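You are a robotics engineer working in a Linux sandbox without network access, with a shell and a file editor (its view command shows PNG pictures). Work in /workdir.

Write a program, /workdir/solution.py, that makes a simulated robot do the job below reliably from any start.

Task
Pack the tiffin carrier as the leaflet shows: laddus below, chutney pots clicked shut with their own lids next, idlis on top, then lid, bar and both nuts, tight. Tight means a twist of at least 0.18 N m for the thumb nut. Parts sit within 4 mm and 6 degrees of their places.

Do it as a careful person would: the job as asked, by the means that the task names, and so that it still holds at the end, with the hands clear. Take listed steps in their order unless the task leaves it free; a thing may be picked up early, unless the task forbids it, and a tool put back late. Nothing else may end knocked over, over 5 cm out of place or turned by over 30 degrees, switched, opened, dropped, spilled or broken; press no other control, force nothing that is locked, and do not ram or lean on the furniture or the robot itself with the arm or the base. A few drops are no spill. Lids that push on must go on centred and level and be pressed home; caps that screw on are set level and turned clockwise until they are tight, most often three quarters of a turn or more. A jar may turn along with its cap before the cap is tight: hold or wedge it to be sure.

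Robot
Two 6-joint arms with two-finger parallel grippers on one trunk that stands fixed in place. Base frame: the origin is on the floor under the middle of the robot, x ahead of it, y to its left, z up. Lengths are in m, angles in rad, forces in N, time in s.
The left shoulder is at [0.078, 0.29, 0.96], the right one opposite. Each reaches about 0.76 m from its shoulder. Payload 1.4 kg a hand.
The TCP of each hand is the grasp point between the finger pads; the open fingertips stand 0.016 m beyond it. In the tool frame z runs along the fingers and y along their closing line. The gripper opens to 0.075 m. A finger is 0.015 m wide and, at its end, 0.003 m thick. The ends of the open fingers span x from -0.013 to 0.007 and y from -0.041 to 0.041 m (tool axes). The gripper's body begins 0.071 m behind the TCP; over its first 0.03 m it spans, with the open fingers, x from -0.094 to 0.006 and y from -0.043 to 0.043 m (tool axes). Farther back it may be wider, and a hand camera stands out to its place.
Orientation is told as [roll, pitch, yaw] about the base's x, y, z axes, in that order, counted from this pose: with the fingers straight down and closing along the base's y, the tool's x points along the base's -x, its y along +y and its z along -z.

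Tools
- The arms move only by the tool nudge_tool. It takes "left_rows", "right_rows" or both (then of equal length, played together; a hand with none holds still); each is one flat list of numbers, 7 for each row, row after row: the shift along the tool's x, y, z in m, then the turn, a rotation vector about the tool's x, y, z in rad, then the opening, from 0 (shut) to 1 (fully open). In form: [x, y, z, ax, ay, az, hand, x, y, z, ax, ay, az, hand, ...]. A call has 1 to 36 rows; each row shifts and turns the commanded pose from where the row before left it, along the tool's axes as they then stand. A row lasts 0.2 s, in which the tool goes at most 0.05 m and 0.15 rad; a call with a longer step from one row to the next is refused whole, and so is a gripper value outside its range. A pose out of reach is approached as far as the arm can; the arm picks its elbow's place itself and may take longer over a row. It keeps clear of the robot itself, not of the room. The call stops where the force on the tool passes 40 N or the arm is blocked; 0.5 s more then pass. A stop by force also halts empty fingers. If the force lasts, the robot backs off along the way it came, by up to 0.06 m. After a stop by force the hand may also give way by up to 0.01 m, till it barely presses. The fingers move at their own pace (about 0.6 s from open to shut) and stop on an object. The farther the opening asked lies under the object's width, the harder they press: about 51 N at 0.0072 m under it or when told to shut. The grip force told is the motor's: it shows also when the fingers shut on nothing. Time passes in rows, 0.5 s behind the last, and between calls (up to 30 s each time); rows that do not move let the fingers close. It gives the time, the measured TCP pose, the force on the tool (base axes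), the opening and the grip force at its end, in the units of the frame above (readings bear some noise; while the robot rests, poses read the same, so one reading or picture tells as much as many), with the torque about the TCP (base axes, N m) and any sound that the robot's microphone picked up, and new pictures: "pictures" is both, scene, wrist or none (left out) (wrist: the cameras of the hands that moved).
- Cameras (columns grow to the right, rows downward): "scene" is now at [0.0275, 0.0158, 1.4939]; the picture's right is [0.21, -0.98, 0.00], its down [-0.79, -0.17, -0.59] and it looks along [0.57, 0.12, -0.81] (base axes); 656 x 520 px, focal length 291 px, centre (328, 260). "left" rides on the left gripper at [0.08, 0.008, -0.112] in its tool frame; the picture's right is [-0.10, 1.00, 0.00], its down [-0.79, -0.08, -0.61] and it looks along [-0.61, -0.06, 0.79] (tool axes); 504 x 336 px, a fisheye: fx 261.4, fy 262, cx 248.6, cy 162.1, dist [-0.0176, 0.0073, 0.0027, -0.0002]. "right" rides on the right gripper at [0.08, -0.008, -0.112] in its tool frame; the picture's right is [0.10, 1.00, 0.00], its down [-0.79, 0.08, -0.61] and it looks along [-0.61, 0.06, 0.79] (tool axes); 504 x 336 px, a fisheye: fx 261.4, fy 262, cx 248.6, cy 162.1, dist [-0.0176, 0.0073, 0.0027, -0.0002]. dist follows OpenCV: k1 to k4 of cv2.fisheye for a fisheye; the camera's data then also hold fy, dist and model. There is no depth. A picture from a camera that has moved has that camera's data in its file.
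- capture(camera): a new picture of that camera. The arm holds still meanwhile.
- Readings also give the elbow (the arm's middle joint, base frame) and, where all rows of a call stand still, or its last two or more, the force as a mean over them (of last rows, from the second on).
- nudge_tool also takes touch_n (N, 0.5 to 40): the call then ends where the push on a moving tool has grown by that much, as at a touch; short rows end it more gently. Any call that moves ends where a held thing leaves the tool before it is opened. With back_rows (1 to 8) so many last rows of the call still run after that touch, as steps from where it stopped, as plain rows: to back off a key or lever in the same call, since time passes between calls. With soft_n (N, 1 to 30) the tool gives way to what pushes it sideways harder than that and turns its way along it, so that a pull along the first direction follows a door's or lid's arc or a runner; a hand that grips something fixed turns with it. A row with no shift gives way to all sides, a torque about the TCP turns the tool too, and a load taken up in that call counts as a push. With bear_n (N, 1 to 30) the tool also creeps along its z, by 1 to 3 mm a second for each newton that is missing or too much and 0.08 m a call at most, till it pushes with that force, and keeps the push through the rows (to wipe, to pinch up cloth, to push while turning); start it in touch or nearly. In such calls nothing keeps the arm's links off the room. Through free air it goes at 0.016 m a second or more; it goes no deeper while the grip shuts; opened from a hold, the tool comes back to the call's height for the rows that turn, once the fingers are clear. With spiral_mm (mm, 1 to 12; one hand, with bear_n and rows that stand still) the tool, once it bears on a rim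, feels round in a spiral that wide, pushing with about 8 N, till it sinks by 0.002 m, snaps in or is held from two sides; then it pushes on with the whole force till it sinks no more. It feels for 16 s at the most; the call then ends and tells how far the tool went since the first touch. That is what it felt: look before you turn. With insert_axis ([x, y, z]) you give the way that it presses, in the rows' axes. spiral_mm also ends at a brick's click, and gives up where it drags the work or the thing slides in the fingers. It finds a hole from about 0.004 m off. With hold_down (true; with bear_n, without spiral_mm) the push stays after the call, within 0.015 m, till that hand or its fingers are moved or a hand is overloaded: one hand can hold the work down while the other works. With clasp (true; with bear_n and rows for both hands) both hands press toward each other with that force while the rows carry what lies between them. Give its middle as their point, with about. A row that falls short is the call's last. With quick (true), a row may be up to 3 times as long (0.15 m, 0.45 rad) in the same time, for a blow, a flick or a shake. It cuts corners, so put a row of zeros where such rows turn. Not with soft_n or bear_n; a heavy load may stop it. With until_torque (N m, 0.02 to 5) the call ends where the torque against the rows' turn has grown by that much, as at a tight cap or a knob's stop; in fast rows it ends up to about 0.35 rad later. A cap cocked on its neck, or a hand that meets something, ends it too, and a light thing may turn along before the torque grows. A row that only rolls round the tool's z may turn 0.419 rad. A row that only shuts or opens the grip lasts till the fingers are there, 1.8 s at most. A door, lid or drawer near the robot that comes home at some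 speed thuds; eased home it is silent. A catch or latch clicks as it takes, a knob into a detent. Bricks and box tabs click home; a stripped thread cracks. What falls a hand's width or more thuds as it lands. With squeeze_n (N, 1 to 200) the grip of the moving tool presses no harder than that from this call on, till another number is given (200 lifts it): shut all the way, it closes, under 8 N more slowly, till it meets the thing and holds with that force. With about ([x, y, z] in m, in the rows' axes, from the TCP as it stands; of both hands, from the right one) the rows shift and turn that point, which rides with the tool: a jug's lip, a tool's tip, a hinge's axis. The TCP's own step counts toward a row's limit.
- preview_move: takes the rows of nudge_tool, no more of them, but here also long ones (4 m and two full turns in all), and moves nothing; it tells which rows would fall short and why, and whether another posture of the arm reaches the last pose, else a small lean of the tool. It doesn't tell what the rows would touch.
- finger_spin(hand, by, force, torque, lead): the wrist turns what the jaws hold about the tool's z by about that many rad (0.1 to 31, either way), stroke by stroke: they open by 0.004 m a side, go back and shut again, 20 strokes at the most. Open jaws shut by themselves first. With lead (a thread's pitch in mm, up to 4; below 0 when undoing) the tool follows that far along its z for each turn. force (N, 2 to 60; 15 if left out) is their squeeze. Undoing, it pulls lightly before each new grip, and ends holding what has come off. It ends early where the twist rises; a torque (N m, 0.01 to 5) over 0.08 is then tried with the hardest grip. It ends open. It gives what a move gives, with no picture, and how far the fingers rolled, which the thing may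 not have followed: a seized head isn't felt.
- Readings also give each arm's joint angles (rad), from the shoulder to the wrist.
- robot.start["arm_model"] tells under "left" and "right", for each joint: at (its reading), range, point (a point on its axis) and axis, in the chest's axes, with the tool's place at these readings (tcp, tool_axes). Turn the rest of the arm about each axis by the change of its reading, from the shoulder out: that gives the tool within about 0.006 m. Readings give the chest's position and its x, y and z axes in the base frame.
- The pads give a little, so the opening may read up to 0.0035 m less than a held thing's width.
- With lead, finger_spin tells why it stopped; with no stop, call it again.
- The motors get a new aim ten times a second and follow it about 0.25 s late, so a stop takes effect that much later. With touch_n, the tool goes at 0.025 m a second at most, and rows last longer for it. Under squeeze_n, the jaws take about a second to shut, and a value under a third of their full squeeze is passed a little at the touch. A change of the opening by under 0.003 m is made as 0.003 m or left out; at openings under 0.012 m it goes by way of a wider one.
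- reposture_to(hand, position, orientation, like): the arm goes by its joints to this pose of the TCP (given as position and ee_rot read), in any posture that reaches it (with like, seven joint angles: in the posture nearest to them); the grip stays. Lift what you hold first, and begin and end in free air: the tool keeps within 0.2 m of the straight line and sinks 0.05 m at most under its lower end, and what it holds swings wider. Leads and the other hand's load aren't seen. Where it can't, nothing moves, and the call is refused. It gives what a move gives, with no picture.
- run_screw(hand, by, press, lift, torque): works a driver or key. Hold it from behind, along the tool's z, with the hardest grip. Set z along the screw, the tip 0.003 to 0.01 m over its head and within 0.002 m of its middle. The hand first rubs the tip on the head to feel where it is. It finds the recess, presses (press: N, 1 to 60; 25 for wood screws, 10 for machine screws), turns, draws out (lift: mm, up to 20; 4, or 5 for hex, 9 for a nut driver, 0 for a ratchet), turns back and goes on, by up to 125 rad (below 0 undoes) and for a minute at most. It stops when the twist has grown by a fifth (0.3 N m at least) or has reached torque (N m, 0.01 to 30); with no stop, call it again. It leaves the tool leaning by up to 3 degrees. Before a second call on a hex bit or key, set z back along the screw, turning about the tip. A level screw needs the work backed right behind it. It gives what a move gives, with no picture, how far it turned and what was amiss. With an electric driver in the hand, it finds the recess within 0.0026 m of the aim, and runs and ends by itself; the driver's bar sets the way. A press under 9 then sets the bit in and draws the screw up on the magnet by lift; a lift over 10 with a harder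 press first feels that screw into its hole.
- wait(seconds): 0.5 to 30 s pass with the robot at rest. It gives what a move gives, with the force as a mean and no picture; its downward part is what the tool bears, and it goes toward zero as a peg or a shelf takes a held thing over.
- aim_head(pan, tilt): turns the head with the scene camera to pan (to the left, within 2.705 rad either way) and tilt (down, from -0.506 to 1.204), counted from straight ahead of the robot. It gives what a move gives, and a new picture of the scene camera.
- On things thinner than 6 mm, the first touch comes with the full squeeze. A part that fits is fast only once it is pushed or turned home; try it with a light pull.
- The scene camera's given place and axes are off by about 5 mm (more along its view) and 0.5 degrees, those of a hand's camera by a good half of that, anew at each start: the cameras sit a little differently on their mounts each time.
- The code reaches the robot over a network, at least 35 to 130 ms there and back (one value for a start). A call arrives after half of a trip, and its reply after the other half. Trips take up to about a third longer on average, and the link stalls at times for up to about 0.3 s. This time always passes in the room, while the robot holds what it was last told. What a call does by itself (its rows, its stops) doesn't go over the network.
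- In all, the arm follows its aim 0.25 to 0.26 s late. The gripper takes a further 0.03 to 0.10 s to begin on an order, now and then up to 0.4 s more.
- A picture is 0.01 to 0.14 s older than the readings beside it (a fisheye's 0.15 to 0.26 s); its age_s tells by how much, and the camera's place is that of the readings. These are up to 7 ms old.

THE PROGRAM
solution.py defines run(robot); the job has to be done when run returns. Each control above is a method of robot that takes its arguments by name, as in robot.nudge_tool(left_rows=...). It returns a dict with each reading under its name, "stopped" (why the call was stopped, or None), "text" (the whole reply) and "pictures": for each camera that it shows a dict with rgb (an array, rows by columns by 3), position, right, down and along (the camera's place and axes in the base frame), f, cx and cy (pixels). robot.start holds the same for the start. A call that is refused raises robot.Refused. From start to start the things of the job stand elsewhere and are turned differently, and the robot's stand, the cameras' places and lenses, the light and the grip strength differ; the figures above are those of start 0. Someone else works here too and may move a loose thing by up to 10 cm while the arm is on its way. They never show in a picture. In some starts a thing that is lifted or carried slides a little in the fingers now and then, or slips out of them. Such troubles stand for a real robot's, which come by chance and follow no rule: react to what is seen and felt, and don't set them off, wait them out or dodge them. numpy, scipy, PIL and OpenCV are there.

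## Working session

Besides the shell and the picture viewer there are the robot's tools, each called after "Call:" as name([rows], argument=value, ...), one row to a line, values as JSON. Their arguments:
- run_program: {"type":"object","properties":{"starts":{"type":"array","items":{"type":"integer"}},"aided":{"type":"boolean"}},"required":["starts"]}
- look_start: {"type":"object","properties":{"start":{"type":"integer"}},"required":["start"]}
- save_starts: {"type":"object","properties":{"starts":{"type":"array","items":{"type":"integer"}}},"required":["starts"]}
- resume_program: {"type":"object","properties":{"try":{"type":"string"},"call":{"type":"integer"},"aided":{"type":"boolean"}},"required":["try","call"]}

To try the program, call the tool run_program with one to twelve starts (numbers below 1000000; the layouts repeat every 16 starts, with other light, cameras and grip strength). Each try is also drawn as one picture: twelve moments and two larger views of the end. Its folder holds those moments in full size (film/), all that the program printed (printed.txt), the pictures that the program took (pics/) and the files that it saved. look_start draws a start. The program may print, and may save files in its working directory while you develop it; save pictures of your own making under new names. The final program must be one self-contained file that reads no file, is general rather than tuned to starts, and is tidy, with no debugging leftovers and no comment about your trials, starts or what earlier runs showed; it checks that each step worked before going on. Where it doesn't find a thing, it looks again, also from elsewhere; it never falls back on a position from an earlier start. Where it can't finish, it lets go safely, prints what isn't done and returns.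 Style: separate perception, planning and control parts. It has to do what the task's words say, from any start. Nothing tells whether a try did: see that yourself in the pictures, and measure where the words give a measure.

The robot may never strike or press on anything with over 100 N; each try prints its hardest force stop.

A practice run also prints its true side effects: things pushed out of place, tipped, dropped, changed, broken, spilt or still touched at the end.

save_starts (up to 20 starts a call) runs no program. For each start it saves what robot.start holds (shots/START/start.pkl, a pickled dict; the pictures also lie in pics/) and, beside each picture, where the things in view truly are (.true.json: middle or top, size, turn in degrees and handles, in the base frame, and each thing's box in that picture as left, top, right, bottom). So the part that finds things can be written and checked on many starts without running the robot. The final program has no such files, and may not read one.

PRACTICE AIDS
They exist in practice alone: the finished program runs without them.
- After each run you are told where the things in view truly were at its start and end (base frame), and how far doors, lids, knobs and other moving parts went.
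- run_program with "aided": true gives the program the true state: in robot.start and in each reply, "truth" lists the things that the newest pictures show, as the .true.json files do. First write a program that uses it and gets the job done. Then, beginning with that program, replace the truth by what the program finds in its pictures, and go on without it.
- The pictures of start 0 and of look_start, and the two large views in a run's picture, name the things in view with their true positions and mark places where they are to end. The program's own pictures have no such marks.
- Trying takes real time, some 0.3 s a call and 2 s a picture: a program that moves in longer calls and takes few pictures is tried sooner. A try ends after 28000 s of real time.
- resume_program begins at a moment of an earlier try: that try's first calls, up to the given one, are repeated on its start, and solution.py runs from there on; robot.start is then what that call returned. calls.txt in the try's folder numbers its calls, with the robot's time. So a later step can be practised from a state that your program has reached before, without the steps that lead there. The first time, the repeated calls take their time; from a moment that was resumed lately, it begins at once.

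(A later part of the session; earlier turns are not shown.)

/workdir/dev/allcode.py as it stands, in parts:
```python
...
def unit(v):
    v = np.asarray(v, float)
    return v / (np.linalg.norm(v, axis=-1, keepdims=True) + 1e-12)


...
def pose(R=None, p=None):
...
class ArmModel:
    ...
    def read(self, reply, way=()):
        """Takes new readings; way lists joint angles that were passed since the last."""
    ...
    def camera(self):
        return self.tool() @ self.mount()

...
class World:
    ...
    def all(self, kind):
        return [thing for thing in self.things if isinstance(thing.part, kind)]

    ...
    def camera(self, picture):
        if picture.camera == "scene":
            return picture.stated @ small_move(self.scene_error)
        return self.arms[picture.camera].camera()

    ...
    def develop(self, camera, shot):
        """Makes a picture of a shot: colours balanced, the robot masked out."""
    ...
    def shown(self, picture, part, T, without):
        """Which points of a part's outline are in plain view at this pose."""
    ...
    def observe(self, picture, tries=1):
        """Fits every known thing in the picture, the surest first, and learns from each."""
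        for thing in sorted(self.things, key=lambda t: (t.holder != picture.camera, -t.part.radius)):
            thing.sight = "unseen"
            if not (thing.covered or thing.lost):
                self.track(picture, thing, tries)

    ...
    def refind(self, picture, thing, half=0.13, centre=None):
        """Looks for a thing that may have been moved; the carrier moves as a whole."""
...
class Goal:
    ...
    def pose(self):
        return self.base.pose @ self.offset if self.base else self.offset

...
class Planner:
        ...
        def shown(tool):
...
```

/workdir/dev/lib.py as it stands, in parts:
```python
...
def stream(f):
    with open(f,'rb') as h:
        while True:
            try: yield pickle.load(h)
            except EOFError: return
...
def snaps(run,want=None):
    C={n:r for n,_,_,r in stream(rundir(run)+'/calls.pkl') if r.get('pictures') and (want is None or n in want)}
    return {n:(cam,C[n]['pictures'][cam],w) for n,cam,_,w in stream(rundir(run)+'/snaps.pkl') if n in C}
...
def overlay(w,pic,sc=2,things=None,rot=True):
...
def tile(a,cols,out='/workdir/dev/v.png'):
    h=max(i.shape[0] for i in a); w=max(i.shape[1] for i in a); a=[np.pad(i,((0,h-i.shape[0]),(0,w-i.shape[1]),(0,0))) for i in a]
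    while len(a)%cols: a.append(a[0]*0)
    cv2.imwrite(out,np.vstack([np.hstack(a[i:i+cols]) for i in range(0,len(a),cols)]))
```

```bash
cd /workdir && export OMP_NUM_THREADS=1 OPENBLAS_NUM_THREADS=1; sed -n 1,376p src/e_world.py
```

```text
# =====================================================================================
# Perception 2: the world. One Kalman filter holds the errors of both arms, of the scene
# camera and of every thing's pose, so each picture calibrates the robot as well.
# =====================================================================================

HANDS = ("left", "right")
CELL = 0.002
GOOD_SHARE, CLEAR_SHARE = 0.5, 0.7      # of a part's edges that lie where they should
SLIDE = np.array([0.0006, 0.0001, 0.0006, 0.008, 0.015, 0.008])     # of a thing in the fingers, between two looks


def other_hand(hand):
    return HANDS[1 - HANDS.index(hand)]


def on_level(shift, yaw):
    """Spread of a pose that may change only by sliding on a level top."""
    return np.array([shift, shift, 0.0, 0.0, 0.0, yaw])


def all_round(shift, angle):
    return np.array([shift] * 3 + [angle] * 3)


def first_spread(part):
    spread = on_level(0.004, 0.08 if part.period else 0.0)
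    spread[2] = LADDU_CUP if isinstance(part, Laddu) else 0.0
    return spread


def is_over(T, thing):
    return np.hypot(*(T - thing.pose)[:2, 3]) < thing.part.radius


def placed_cans(cans, T):
    cans = np.array(cans, float).reshape(-1, 6)
    feet = apply(T, cans[:, [0, 1, 4]])
    return np.c_[feet[:, :2], cans[:, 2:4], feet[:, 2], feet[:, 2] + cans[:, 5] - cans[:, 4]]


class Thing:
    def __init__(self, part, T, slot):
        self.part = part
        self.pose = T           # in the holder's tool frame while it is held, else in the base frame
        self.slot = slot
        self.holder = None
        self.packed = False     # moves along with the frame
        self.done = False       # is where the leaflet wants it
        self.covered = False    # no longer worth looking for
        self.home = T           # where it last stood loose
        self.placings = 0       # how often it has been put into the carrier
        self.lost = False
        self.sight = "unseen"   # in the last picture: "seen", "missed" or "unseen"
        self.share = 0.0
        self.credit = 0         # times seen, less times missed

    def __repr__(self):
        return self.part.name

    @property
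    def opening(self):
        """Of the fingers on their way to it."""
        return self.part.width + (self.part.release + 0.002 if self.packed else self.part.spare)


class World:
    def __init__(self, start):
        self.arms = {hand: ArmModel(start, hand) for hand in HANDS}
        self.slots = {"left": slice(0, 36), "right": slice(36, 72), "scene": slice(72, 78)}
        self.doubt = np.diag(np.r_[ArmModel.SPREAD, ArmModel.SPREAD, 0.005, 0.005, 0.008, [0.01] * 3] ** 2)
        self.scene_error = np.zeros(6)
        self.last_q = {hand: arm.q for hand, arm in self.arms.items()}
        self.gains = {camera: (np.ones(3), 0) for camera in self.slots}
        self.things = []

    # ---- state ----

    def add(self, part, T, spread):
        n = len(self.doubt)
        self.things.append(Thing(part, T, slice(n, n + 6)))
        self.doubt = np.pad(self.doubt, (0, 6))
        self.doubt[n:, n:] = np.diag(spread ** 2)
        return self.things[-1]

    def remove(self, thing):
        self.things.remove(thing)
        self.doubt[thing.slot] = 0
        self.doubt[:, thing.slot] = 0

    def state(self):
        return (self.doubt.copy(), self.scene_error, [arm.errors.copy() for arm in self.arms.values()],
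                [thing.pose for thing in self.things])

    def restore(self, state):
        """Forgets what was learnt since that state."""
        self.doubt, self.scene_error = state[0].copy(), state[1]
        for arm, errors in zip(self.arms.values(), state[2]):
            arm.errors = errors.copy()
        for thing, T in zip(self.things, state[3]):
            thing.pose = T

    def all(self, kind):
        return [thing for thing in self.things if isinstance(thing.part, kind)]

    def where(self, thing):
        return self.arms[thing.holder].tool() @ thing.pose if thing.holder else thing.pose

    def camera(self, picture):
        if picture.camera == "scene":
            return picture.stated @ small_move(self.scene_error)
        return self.arms[picture.camera].camera()

    def cans(self, without=()):
        """Bulk of the things, in the base frame."""
        things = [thing for thing in self.things if not (thing in without or thing.lost)]
        return np.vstack([np.zeros((0, 6))] + [placed_cans(thing.part.cans(), self.where(thing)) for thing in things])

    def ground(self, point):
        """Height of the tray or table under a point."""
        for tray in self.all(Tray):
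            x, y, _ = np.abs(apply(inverse(tray.pose), point))
            if x < TRAY_HALF_X and y < TRAY_HALF_Y:
                return TABLE_Z + TRAY_FLOOR
        return TABLE_Z

    def deck(self, part):
        """The carrier's uppermost tin or lid, if this part could have fallen onto it, and the height of its floor."""
        decks = [(thing, thing.pose[2, 3] + thing.part.floor) for thing in self.things
                 if thing.done and thing.part.floor and not part.period]
        return max(decks, key=lambda deck: deck[1], default=(None, None))

    def hand_motion(self, hand):
        J = np.zeros((6, len(self.doubt)))
        if hand:
            J[:, self.slots[hand]] = self.arms[hand].sensitivity()
        return J

    def camera_motion(self, picture):
        J = self.hand_motion(picture.camera if picture.camera in HANDS else None)
        last = self.slots[picture.camera].stop
        J[:, last - 6:last] = adjoint(self.camera(picture))
        return J

    def relative_motion(self, thing, motion):
        """How a thing moves (in its own frame) with the state, against something that has this motion."""
        J = adjoint(inverse(self.where(thing))) @ (self.hand_motion(thing.holder) - motion)
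        J[:, thing.slot] += np.eye(6)
        return J

    def correct(self, x):
        for hand, arm in self.arms.items():
            arm.errors = arm.errors + x[self.slots[hand]]
        self.scene_error = self.scene_error + x[self.slots["scene"]]
        for thing in self.things:
            thing.pose = thing.pose @ small_move(x[thing.slot])

    def loosen(self, things, spread, about_pose=None):
        """These things may have moved together by so much, in the axes of a pose (else of the first)."""
        about_pose = self.where(things[0]) if about_pose is None else about_pose
        G = np.zeros((len(self.doubt), 6))
        for thing in things:
            G[thing.slot] = adjoint(inverse(self.where(thing)) @ about_pose) * spread
        self.doubt += G @ G.T

    def group(self, thing):
        return [thing] + [other for other in self.things if thing.packed and other.packed and other is not thing]

    def hand_over(self, thing, holder):
        """Lets a thing ride with a hand, or with the table if the holder is None."""
        T, J = self.where(thing), self.relative_motion(thing, self.hand_motion(holder))
        self.doubt[thing.slot] = J @ self.doubt
        self.doubt[:, thing.slot] = self.doubt @ J.T
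        thing.holder = holder
        thing.pose = inverse(self.arms[holder].tool()) @ T if holder else T

    def put(self, thing, T, spread, on=None):
        """Sets a thing's pose (base frame) afresh; if it rests on another, it shares that one's doubt."""
        thing.pose, thing.holder, thing.lost = T, None, False
        thing.packed, thing.done = bool(on) or isinstance(thing.part, Frame), False
        J = np.zeros((6, len(self.doubt)))
        if on:
            J[:, on.slot] = adjoint(inverse(T) @ on.pose)
        self.doubt[thing.slot] = J @ self.doubt
        self.doubt[:, thing.slot] = self.doubt @ J.T
        self.doubt[thing.slot, thing.slot] += np.diag(spread ** 2)

    def set_down(self, thing):
        """A thing has come to stand level, about under where it left the hand."""
        T, (deck, level) = self.where(thing), self.deck(thing.part)
        if not (deck and is_over(T, deck)):
            deck, level = None, self.ground(T[:3, 3])
        self.put(thing, flat_pose(*T[:2, 3], level, yaw_of(T)), first_spread(thing.part), deck)

    def let_drift(self):
        """What the arm models do not explain changes as the arms move."""
        for hand, arm in self.arms.items():
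            keep = 0.98 * np.exp(-np.linalg.norm((arm.q - self.last_q[hand]) * [3, 3, 3, 2, 2, 1]))
            index = np.arange(len(self.doubt))[self.slots[hand]][ArmModel.DRIFT]
            arm.errors[ArmModel.DRIFT] *= keep
            self.doubt[index] *= keep
            self.doubt[:, index] *= keep
            self.doubt[index, index] += (1 - keep ** 2) * ArmModel.DRIFT_SPREAD ** 2
            self.last_q[hand] = arm.q

    # ---- pictures ----

    def develop(self, camera, shot):
        """Makes a picture of a shot: colours balanced, the robot masked out."""
        (old, weight), (new, count) = self.gains[camera], colour_gains(shot)
        if count:
            self.gains[camera] = (old * weight + new * count) / (weight + count), weight + count
        picture = Picture(camera, shot, self.gains[camera][0])
        self.let_drift()
        to_camera = inverse(self.camera(picture))
        for hand, arm in self.arms.items():
            if hand == camera:
                picture.cover(carried(to_camera @ arm.tool(), hand_spheres(arm.opening)[:-len(CAMERA_BOOM)]), 4)
            else:
                picture.cover(carried(to_camera, arm.spheres()), 5)
        return picture

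    def shown(self, picture, part, T, without):
        """Which points of a part's outline are in plain view at this pose."""
        camera = self.camera(picture)
        eye = apply(inverse(T), camera[:3, 3])
        points = joined(part.outline(eye))[0]
        seen = apply(inverse(camera) @ T, points)
        shown = (seen[:, 2] > 0.02) & (np.linalg.norm(seen, axis=1) < (1.5 if picture.camera == "scene" else 0.55))
        if (shown & picture.is_free(picture.pixel(seen))).sum() < 8:
            return np.zeros(len(points), bool)
        if part.period:
            shown &= ~hidden(points, eye, np.array(part.cans()), -0.0007)
        return shown & ~hidden(apply(T, points) + 0.0015 * EZ, camera[:3, 3], self.cans(without), 0.001)

    def observe(self, picture, tries=1):
        """Fits every known thing in the picture, the surest first, and learns from each."""
        for thing in sorted(self.things, key=lambda t: (t.holder != picture.camera, -t.part.radius)):
            thing.sight = "unseen"
            if not (thing.covered or thing.lost):
                self.track(picture, thing, tries)

    def track(self, picture, thing, tries=1):
        shown = self.shown(picture, thing.part, self.where(thing), [thing])
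        if not shown.any():
            return
        J = self.relative_motion(thing, self.camera_motion(picture))
        doubt = J @ self.doubt @ J.T + np.diag(on_level(0.001, 0.015 if thing.part.period else 0.0) ** 2)
        guess = inverse(self.camera(picture)) @ self.where(thing)
        if isinstance(thing.part, Tray) and np.trace(doubt[:3, :3]) > 0.005 ** 2:
            guess, doubt = rough_tray_pose(picture, guess, doubt)
        best, dice = None, np.random.default_rng(0)
        for attempt in range(tries):
            off = dice.multivariate_normal(np.zeros(6), doubt, check_valid="ignore") * (attempt > 0)
            sighting = Sighting(picture, thing.part, guess @ small_move(off), doubt, shown)
            if best is None or sighting.support > best.support:
                best = sighting
            if best.share > 0.8:
                break
        thing.share, thing.sight = best.share, "unseen"
        if best.expected < max(FEWEST_POINTS, 0.2 * len(shown)):
            return
        if best.share >= GOOD_SHARE:
            thing.sight = "seen"
            thing.credit += 1
            self.fuse(picture, thing, best)
        elif best.share < 0.35:
            thing.sight = "missed"
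            thing.credit -= 1

    def regain(self, picture, thing, spread, about_pose=None, sinking=False):
        """Looks for a thing in a wider range round where it should be; if sinking, it can only be lower down."""
        before, sight, share, place = self.state(), thing.sight, thing.share, self.where(thing)
        self.loosen([thing], spread, about_pose)
        self.track(picture, thing, 10)
        x, y, z = (self.where(thing) - place)[:3, 3]
        if thing.sight != "seen" or thing.share < 0.55 + 0.45 * share or sinking and -z < max(np.hypot(x, y), 0.002):
            self.restore(before)
            thing.sight, thing.share = sight, share

    def fuse(self, picture, thing, sighting):
        def linearised():
            miss = move_of(inverse(self.where(thing)) @ self.camera(picture) @ sighting.pose)
            H = sighting.rows @ self.relative_motion(thing, self.camera_motion(picture))
            return sighting.rows @ miss + sighting.rest, H, H @ self.doubt @ H.T + np.eye(len(H))

        miss, H, S = linearised()
        if miss @ np.linalg.solve(S, miss) > 30:
            if thing.holder and sighting.share < CLEAR_SHARE:
                return
            if thing.holder:
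                self.loosen([thing], 4 * SLIDE, self.arms[thing.holder].tool())
            elif thing.packed:
                self.loosen(self.group(thing), on_level(0.002, 0.02))
                self.loosen([thing], all_round(0.0005, 0.005) * (not isinstance(thing.part, Frame)))
            elif not isinstance(thing.part, Tray):
                self.loosen([thing], on_level(0.003, 0.03 if thing.part.period else 0.0))
            miss, H, S = linearised()
        noise = max(1.0, miss @ np.linalg.solve(S, miss) / 12)
        x = np.zeros(len(self.doubt))
        for _ in range(2):
            miss, H, S = linearised()
            gain = np.linalg.solve(S + (noise ** 2 - 1) * np.eye(len(H)), H @ self.doubt).T
            step = gain @ (miss + H @ x) - x
            self.correct(step)
            x += step
        self.doubt -= gain @ H @ self.doubt
        self.doubt = (self.doubt + self.doubt.T) / 2

    # ---- finding things afresh ----

    def top_view(self, picture, colour, centre, half):
        """Cells on a level through the centre: their places, which have the colour, which are in view."""
        ticks = np.arange(-half, half, CELL)
        places = (grid(ticks, ticks, [0.0]) + centre).reshape(len(ticks), len(ticks), 3)
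        seen = apply(inverse(self.camera(picture)), places)
        at = picture.pixel(seen)
        free = picture.is_free(at) & (seen[..., 2] > 0.02)
        return places, np.float32(free & picture.has_colour(at, colour)), np.float32(free)

    def find_trays(self, picture):
        """Poses of the trays that show in the picture."""
        places, purple, _ = self.top_view(picture, "purple", np.array([0.55, 0.0, TABLE_Z + TRAY_RIM]), 0.85)
        purple = cv2.morphologyEx(np.uint8(purple), cv2.MORPH_OPEN, np.ones((3, 3), np.uint8))
        labels, count = ndimage.label(ndimage.binary_closing(purple, iterations=3))
        poses = []
        for label in range(1, count + 1):
            points = np.float32(places[labels == label][:, :2])
            if len(points) * CELL ** 2 > 0.025:
                (x, y), size, angle = cv2.minAreaRect(points)
                if 0.27 < min(size) and max(size) < 0.38:
                    poses.append(flat_pose(x, y, TABLE_Z, wrap(np.radians(angle), np.pi / 2)))
        return poses

    def patches(self, picture, part, centre, half):
        """Places and turns at which a patch of the part's colour has about its shape, the best first."""
        places, coloured, free = self.top_view(picture, part.colour, centre + EZ * part.face, half + 0.09)
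        cans = np.array(part.cans(), float)
        size = int((np.abs(cans[:, 0]) + cans[:, 3]).max() / CELL) + 6
        cells = grid(*[np.arange(-size, size + 1) * CELL] * 2, [0.0])
        yaws = np.arange(0, part.period, np.pi / 18) if part.period else [0.0]
        scores = []
        for yaw in yaws:
            local = cells @ turn(EZ * yaw)
            outside = (np.linalg.norm(local[:, None, :2] - cans[:, :2], axis=2) - cans[:, 3]).min(1)
            score = 0.0
            for sign, kernel in ((1, (outside < 0) & (outside > -0.025)), (-1, (outside > 0.003) & (outside < 0.011))):
                kernel = np.float32(kernel.reshape(2 * size + 1, -1)) / kernel.sum()
                score += sign * cv2.filter2D(coloured, -1, kernel) / np.maximum(cv2.filter2D(free, -1, kernel), 0.6)
            scores.append(score)
        best = np.max(scores, 0)
        near = np.abs(places - centre)[..., :2].max(-1) < half
        peaks = np.argwhere(near & (best > 0.22) & (best >= ndimage.maximum_filter(best, 11)))
        peaks = sorted(map(tuple, peaks), key=lambda cell: -best[cell])[:10]
        return [(places[cell], yaws[np.argmax([score[cell] for score in scores])]) for cell in peaks]

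    def is_vacant(self, part, T):
        return not any(self.overlaps(part, T, other.part, other.pose) for other in self.things
                       if not (other.lost or other.holder))

    def find(self, picture, part, centre, half, level=None):
        """Poses at which a part that is not yet known shows near a place, the clearest first."""
        level_at = self.ground if level is None else lambda point: level
        found = []
        for place, yaw in self.patches(picture, part, np.r_[centre[:2], level_at(centre)], half):
            T = flat_pose(*place[:2], level_at(place), yaw)
            if not self.is_vacant(part, T):
                continue
            camera, shown = self.camera(picture), self.shown(picture, part, T, [])
            if shown.sum() < 0.4 * len(shown):
                continue
            doubt = np.diag(np.array([0.004, 0.004, 0.001, 0.004, 0.004, 0.1 if part.period else 0.0]) ** 2)
            sighting = Sighting(picture, part, inverse(camera) @ T, doubt, shown, lenient=False)
            if sighting.share > 0.6 and sighting.expected > 0.4 * len(shown) and sighting.marks >= FEWEST_POINTS:
                T = camera @ sighting.pose
                found.append((sighting.support, flat_pose(*T[:2, 3], level_at(place), yaw_of(T))))
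        return [T for _, T in sorted(found, key=lambda pair: -pair[0])]
```

```bash
cd /workdir && export OMP_NUM_THREADS=1 OPENBLAS_NUM_THREADS=1; cat dev/lib.py | cut -c1-220 | head -50; ls dev/*.py | tr '\n' ' '
```

```text
import glob, pickle, sys, time
sys.path.insert(0,'/workdir/dev')
from allcode import *
import allcode
def stream(f):
    with open(f,'rb') as h:
        while True:
            try: yield pickle.load(h)
            except EOFError: return
def rundir(run): return sorted(glob.glob('/workdir/runs/%s*'%run))[0]
def snaps(run,want=None):
    C={n:r for n,_,_,r in stream(rundir(run)+'/calls.pkl') if r.get('pictures') and (want is None or n in want)}
    return {n:(cam,C[n]['pictures'][cam],w) for n,cam,_,w in stream(rundir(run)+'/snaps.pkl') if n in C}
def ck(run,n=''): return pickle.load(open(sorted(glob.glob(rundir(run)+'/ck_%s*.pkl'%n))[-1],'rb'))[3]
np.set_printoptions(precision=2,suppress=True,linewidth=220)
def overlay(w,pic,sc=2,things=None,rot=True):
    im=cv2.resize((255*(np.clip(pic.rgb[...,::-1],0,255)/255.)**.75).astype(np.uint8),None,fx=sc,fy=sc,interpolation=cv2.INTER_CUBIC)
    e=cv2.resize(pic.free,None,fx=sc,fy=sc,interpolation=cv2.INTER_NEAREST); im[cv2.morphologyEx(e,cv2.MORPH_GRADIENT,np.ones((2,2),np.uint8))>0]=(255,200,0)
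    for t in things or w.things:
        if t.lost or t.covered: continue
        T=w.where(t); sh=w.shown(pic,t.part,T,[t])
        if not sh.any(): continue
        T=inverse(w.camera(pic))@T; X,D,O,rows=(a[sh] for a in joined(t.part.outline(inverse(T)[:3,3])))
        at,ta,n=pic.project_edges(apply(T,X),D@T[:3,:3].T,O@T[:3,:3].T); off=pic.seek_edges(at,ta,n,rows,2.0)
        for a,o,f in zip(at,off,pic.is_free(at)):
            if f: cv2.circle(im,tuple(np.round(((a+.5)*sc-.5)*16).astype(int)),int(8+2*sc),(0,255,0) if abs(o)<.8 else (0,0,255),-1,cv2.LINE_AA,shift=4)
    return cv2.rotate(im,cv2.ROTATE_180) if rot and pic.camera!='scene' else im
def tile(a,cols,out='/workdir/dev/v.png'):
    h=max(i.shape[0] for i in a); w=max(i.shape[1] for i in a); a=[np.pad(i,((0,h-i.shape[0]),(0,w-i.shape[1]),(0,0))) for i in a]
    while len(a)%cols: a.append(a[0]*0)
    cv2.imwrite(out,np.vstack([np.hstack(a[i:i+cols]) for i in range(0,len(a),cols)]))
dev/allcode.py dev/base0.py dev/base1.py dev/base2.py dev/cal1.py dev/cal2.py dev/cal3.py dev/cam0.py dev/col.py dev/coll.py dev/coll2.py dev/coll3.py dev/coll4.py dev/dims.py dev/dips.py dev/ears.py dev/ears2.py dev/edge0.py dev/entry.py dev/ev.py dev/ex1.py dev/ex2.py dev/ex3.py dev/fake.py dev/feas.py dev/fhold.py dev/fing.py dev/food.py dev/food2.py dev/food3.py dev/food4.py dev/foodstat.py dev/framemove.py dev/frames.py dev/handview.py dev/harness.py dev/idli.py dev/jolt.py dev/jolts.py dev/kin0.py dev/laddus.py dev/lay.py dev/layers.py dev/lib.py dev/lidtilt.py dev/mont.py dev/moved.py dev/nutep.py dev/nutoff.py dev/nutplay.py dev/nutplay2.py dev/nutturn.py dev/nutvar.py dev/nutview.py dev/nz.py dev/old_allcode.py dev/opengap.py dev/ov.py dev/oz.py dev/pair0.py dev/pair1.py dev/pair2.py dev/phase.py dev/pnp1.py dev/potrel.py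 dev/push0.py dev/q.py dev/q2.py dev/rect.py dev/release.py dev/replay.py dev/rings.py dev/rock.py dev/rollcalls.py dev/rz.py dev/seq.py dev/sheet.py dev/short.py dev/slides.py dev/sol_v1.py dev/sol_v2.py dev/stackview.py dev/stiff.py dev/strokes.py dev/sub.py dev/synth.py dev/t1.py dev/t2.py dev/t3.py dev/t4.py dev/trial.py dev/turns.py dev/twists.py dev/tz.py dev/unused.py dev/wedge.py dev/zoom.py 
```

```bash
cd /workdir && export OMP_NUM_THREADS=1 OPENBLAS_NUM_THREADS=1; cat > /tmp/ph.py <<'E'
exec(open('/workdir/dev/lib.py').read())
S=snaps('036_start48',{517,520,566}); ims=[]
for n,(cam,shot,w) in S.items():
    pic=w.develop(cam,shot); w.observe(pic); bar=w.all(Bar)[0]; print(n,bar.sight,bar.share)
    if n==517:
        ims.append(overlay(w,pic,1.5,[bar])); print('shown',w.shown(pic,bar.part,bar.pose,[bar]).sum())
        print(w.refind(pic,bar),bar.share,bar.pose[:3,3])
    ims.append(overlay(w,pic,1.5,[bar]))
ims.append(cv2.resize(cv2.rotate(cv2.imread(sorted(glob.glob('/workdir/runs/037_start64/pics/*_right.png'))[-1]),cv2.ROTATE_180),None,fx=1.5,fy=1.5))
tile(ims[:4],2)
E
python3 /tmp/ph.py; ls runs/037_start64/pics/*_right.png | tail -22 | xargs -n1 basename | tr '\n' ' '
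```

```text
517 missed 0.34375
shown 92
True 0.6 [ 0.62 -0.02  0.74]
520 seen 0.8378378378378378
566 missed 0.2
553_right.png 555_right.png 558_right.png 567_right.png 570_right.png 573_right.png 577_right.png 579_right.png 581_right.png 593_right.png 596_right.png 598_right.png 601_right.png 603_right.png 607_right.png 620_right.png 623_right.png 629_right.png 632_right.png 634_right.png 636_right.png 652_right.png 
```

View /workdir/dev/v.png

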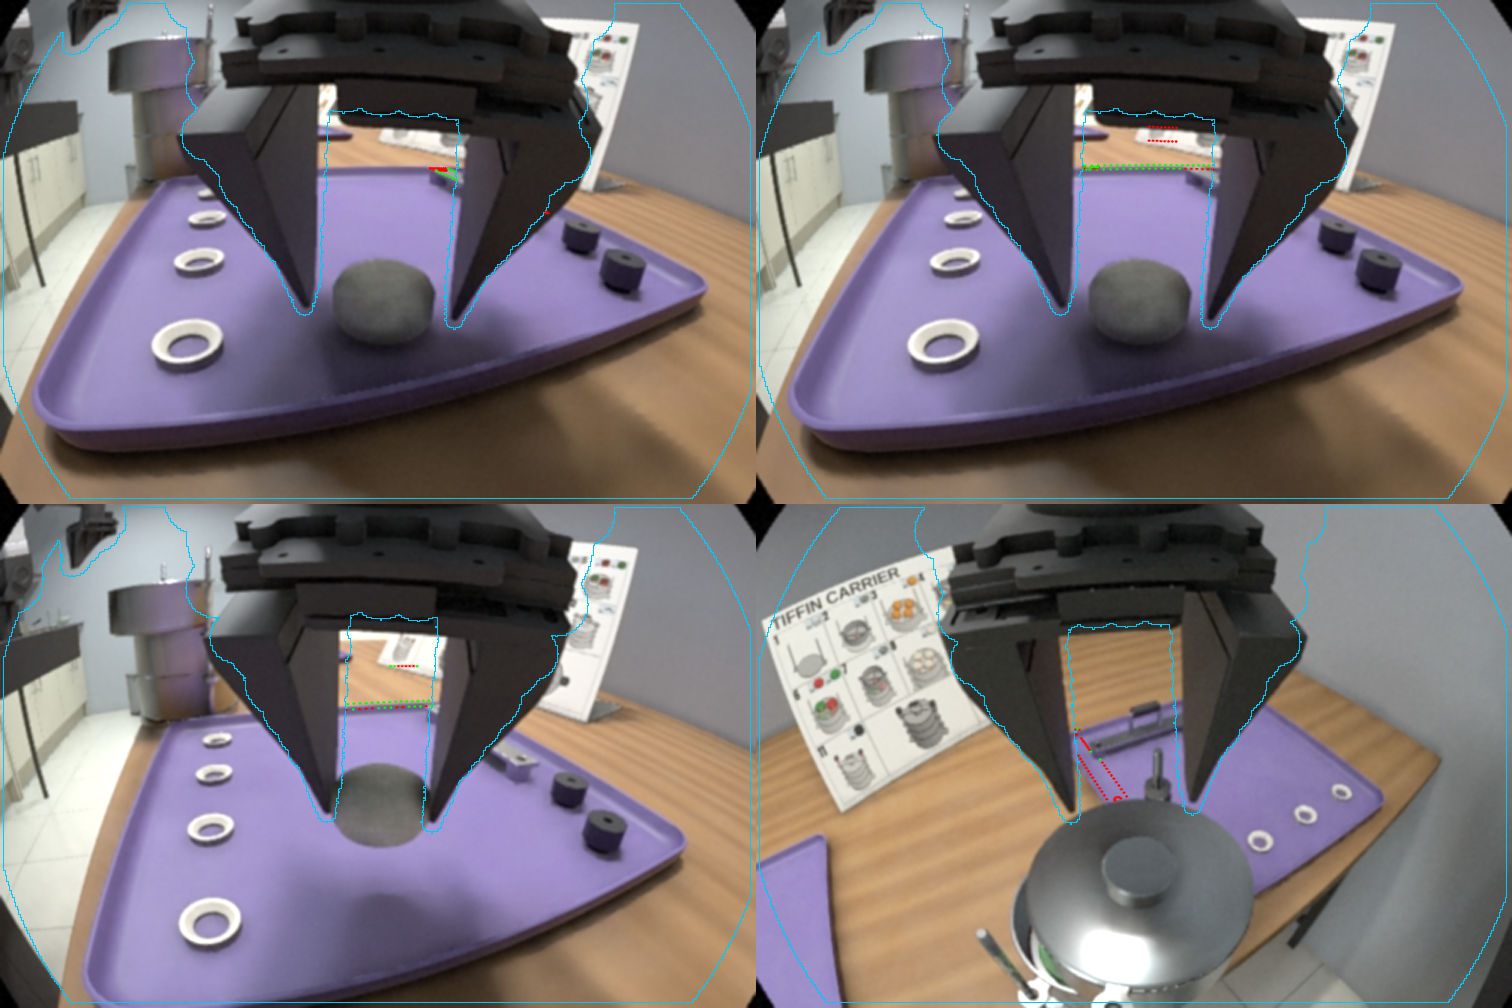

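```bash
cd /workdir && export OMP_NUM_THREADS=1 OPENBLAS_NUM_THREADS=1; grep -h "has been moved\|not to be seen\|slipped\|left the tool" runs/03[0-2]_*/log.txt runs/036_*/log.txt -H | grep -v ">>" | cut -c1-100; cat > /tmp/ph2.py <<'E'
exec(open('/workdir/dev/lib.py').read())
import re
# jumps of loose things between snapshots: slope of the view, and whether the truth bears it out
for d in sorted(sum((glob.glob('/workdir/runs/%s*'%r) for r in sys.argv[1:]),[])):
    last={}; lastcam=None; jumps=[]
    for n,cam,_,w in stream(d+'/snaps.pkl'):
        for t in w.things:
            k=t.slot.start
            if t.holder or t.packed: last.pop(k,None); continue
            if k in last and np.linalg.norm(t.pose[:3,3]-last[k])>.012 and n>100 and lastcam is not None:
                v=lastcam[1]-t.pose[:3,3]; jumps.append((lastcam[0],str(t),t.pose[:3,3],np.linalg.norm(t.pose[:3,3]-last[k]),unit(v)[2],np.linalg.norm(v)))
            last[k]=t.pose[:3,3]
        lastcam=(n,w.arms[cam].camera()[:3,3]) if cam in w.arms else None
    for j in jumps: print(d[-11:],j[0],j[1],np.round(j[2]*1e3),'jump %.3f slope %.2f dist %.2f'%j[3:])
E
(timeout 100 python3 /tmp/ph2.py 036 > /tmp/a.txt &) ; timeout 100 python3 /tmp/ph2.py 032 031 > /tmp/b.txt; cat /tmp/a.txt /tmp/b.txt
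```

```text
runs/030_start45/log.txt:[270] the green pot has been moved
runs/031_start19/log.txt:[235] the pot tin is not to be seen
runs/031_start19/log.txt:[601] the nut is not to be seen
runs/031_start34/log.txt:[373] the idli has been moved
runs/031_start36/log.txt:[559] the right hand was stopped: stopped in row 6 (right hand): the held t
runs/031_start45/log.txt:[84] the divided tin is not to be seen
runs/031_start45/log.txt:[528] the idli has been moved
runs/031_start45/log.txt:[572] the left hand was stopped: stopped in row 6 (left hand): the held thi
runs/031_start48/log.txt:[746] the nut has been moved
runs/031_start48/log.txt:[750] the nut has been moved
runs/031_start56/log.txt:[102] the left hand was stopped: stopped in row 7 (left hand): the held thi
runs/032_start10/log.txt:[427] the idli is not to be seen
runs/032_start10/log.txt:allcode.Stopped: the right hand was stopped: stopped in row 1 (right hand):
runs/032_start21/log.txt:allcode.Stopped: the left hand was stopped: stopped in row 2 (left hand): t
runs/032_start32/log.txt:[254] the green pot has been moved
runs/032_start32/log.txt:allcode.Stopped: the left hand was stopped: stopped in row 2 (right hand): 
runs/032_start41/log.txt:[282] the right hand was stopped: stopped in row 10 (right hand): the held 
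runs/032_start41/log.txt:[284] the red pot slipped out of the right hand
runs/032_start41/log.txt:[299] the red pot is not to be seen
runs/032_start41/log.txt:[319] the red pot is not to be seen
runs/032_start41/log.txt:[331] the red pot is not to be seen
runs/032_start42/log.txt:[256] the green pot has been moved
runs/032_start46/log.txt:allcode.Missing: the nut is not to be seen
runs/032_start47/log.txt:allcode.Stopped: the left hand was stopped: stopped in row 2 (left hand): t
runs/036_start14/log.txt:[517] the idli is not to be seen
runs/036_start32/log.txt:[211] the pot tin has been moved
runs/036_start38/log.txt:[90] the divided tin has been moved
runs/036_start38/log.txt:[1028] the nut is not to be seen
runs/036_start61/log.txt:[528] the idli slipped out of the right hand
036_start23 110 bar [656. -98. 744.] jump 0.086 slope 0.20 dist 0.44
036_start23 275 bar [ 608. -168.  744.] jump 0.074 slope 0.38 dist 0.27
036_start32 211 pot tin [596. 548. 744.] jump 0.030 slope 0.71 dist 0.17
036_start46 260 idli [ 361. -184.  744.] jump 0.069 slope 0.78 dist 0.22
036_start48 517 bar [620. -24. 744.] jump 0.092 slope 0.20 dist 0.40
031_start19 237 pot tin [572. 340. 744.] jump 0.029 slope 0.95 dist 0.24
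031_start34 373 idli [ 421. -210.  744.] jump 0.053 slope 0.86 dist 0.20
031_start45 528 idli [412. -71. 744.] jump 0.060 slope 0.98 dist 0.16
031_start45 576 lid [364. 531. 744.] jump 0.028 slope 0.60 dist 0.26
031_start48 746 nut [ 613. -285.  744.] jump 0.013 slope 0.50 dist 0.14
031_start48 750 nut [ 624. -274.  744.] jump 0.016 slope 0.61 dist 0.17
032_start10 429 idli [ 459. -121.  744.] jump 0.087 slope 0.63 dist 0.24
032_start32 254 green pot [558. -59. 744.] jump 0.030 slope 0.64 dist 0.15
032_start42 256 green pot [512. -94. 744.] jump 0.030 slope 0.83 dist 0.19
```

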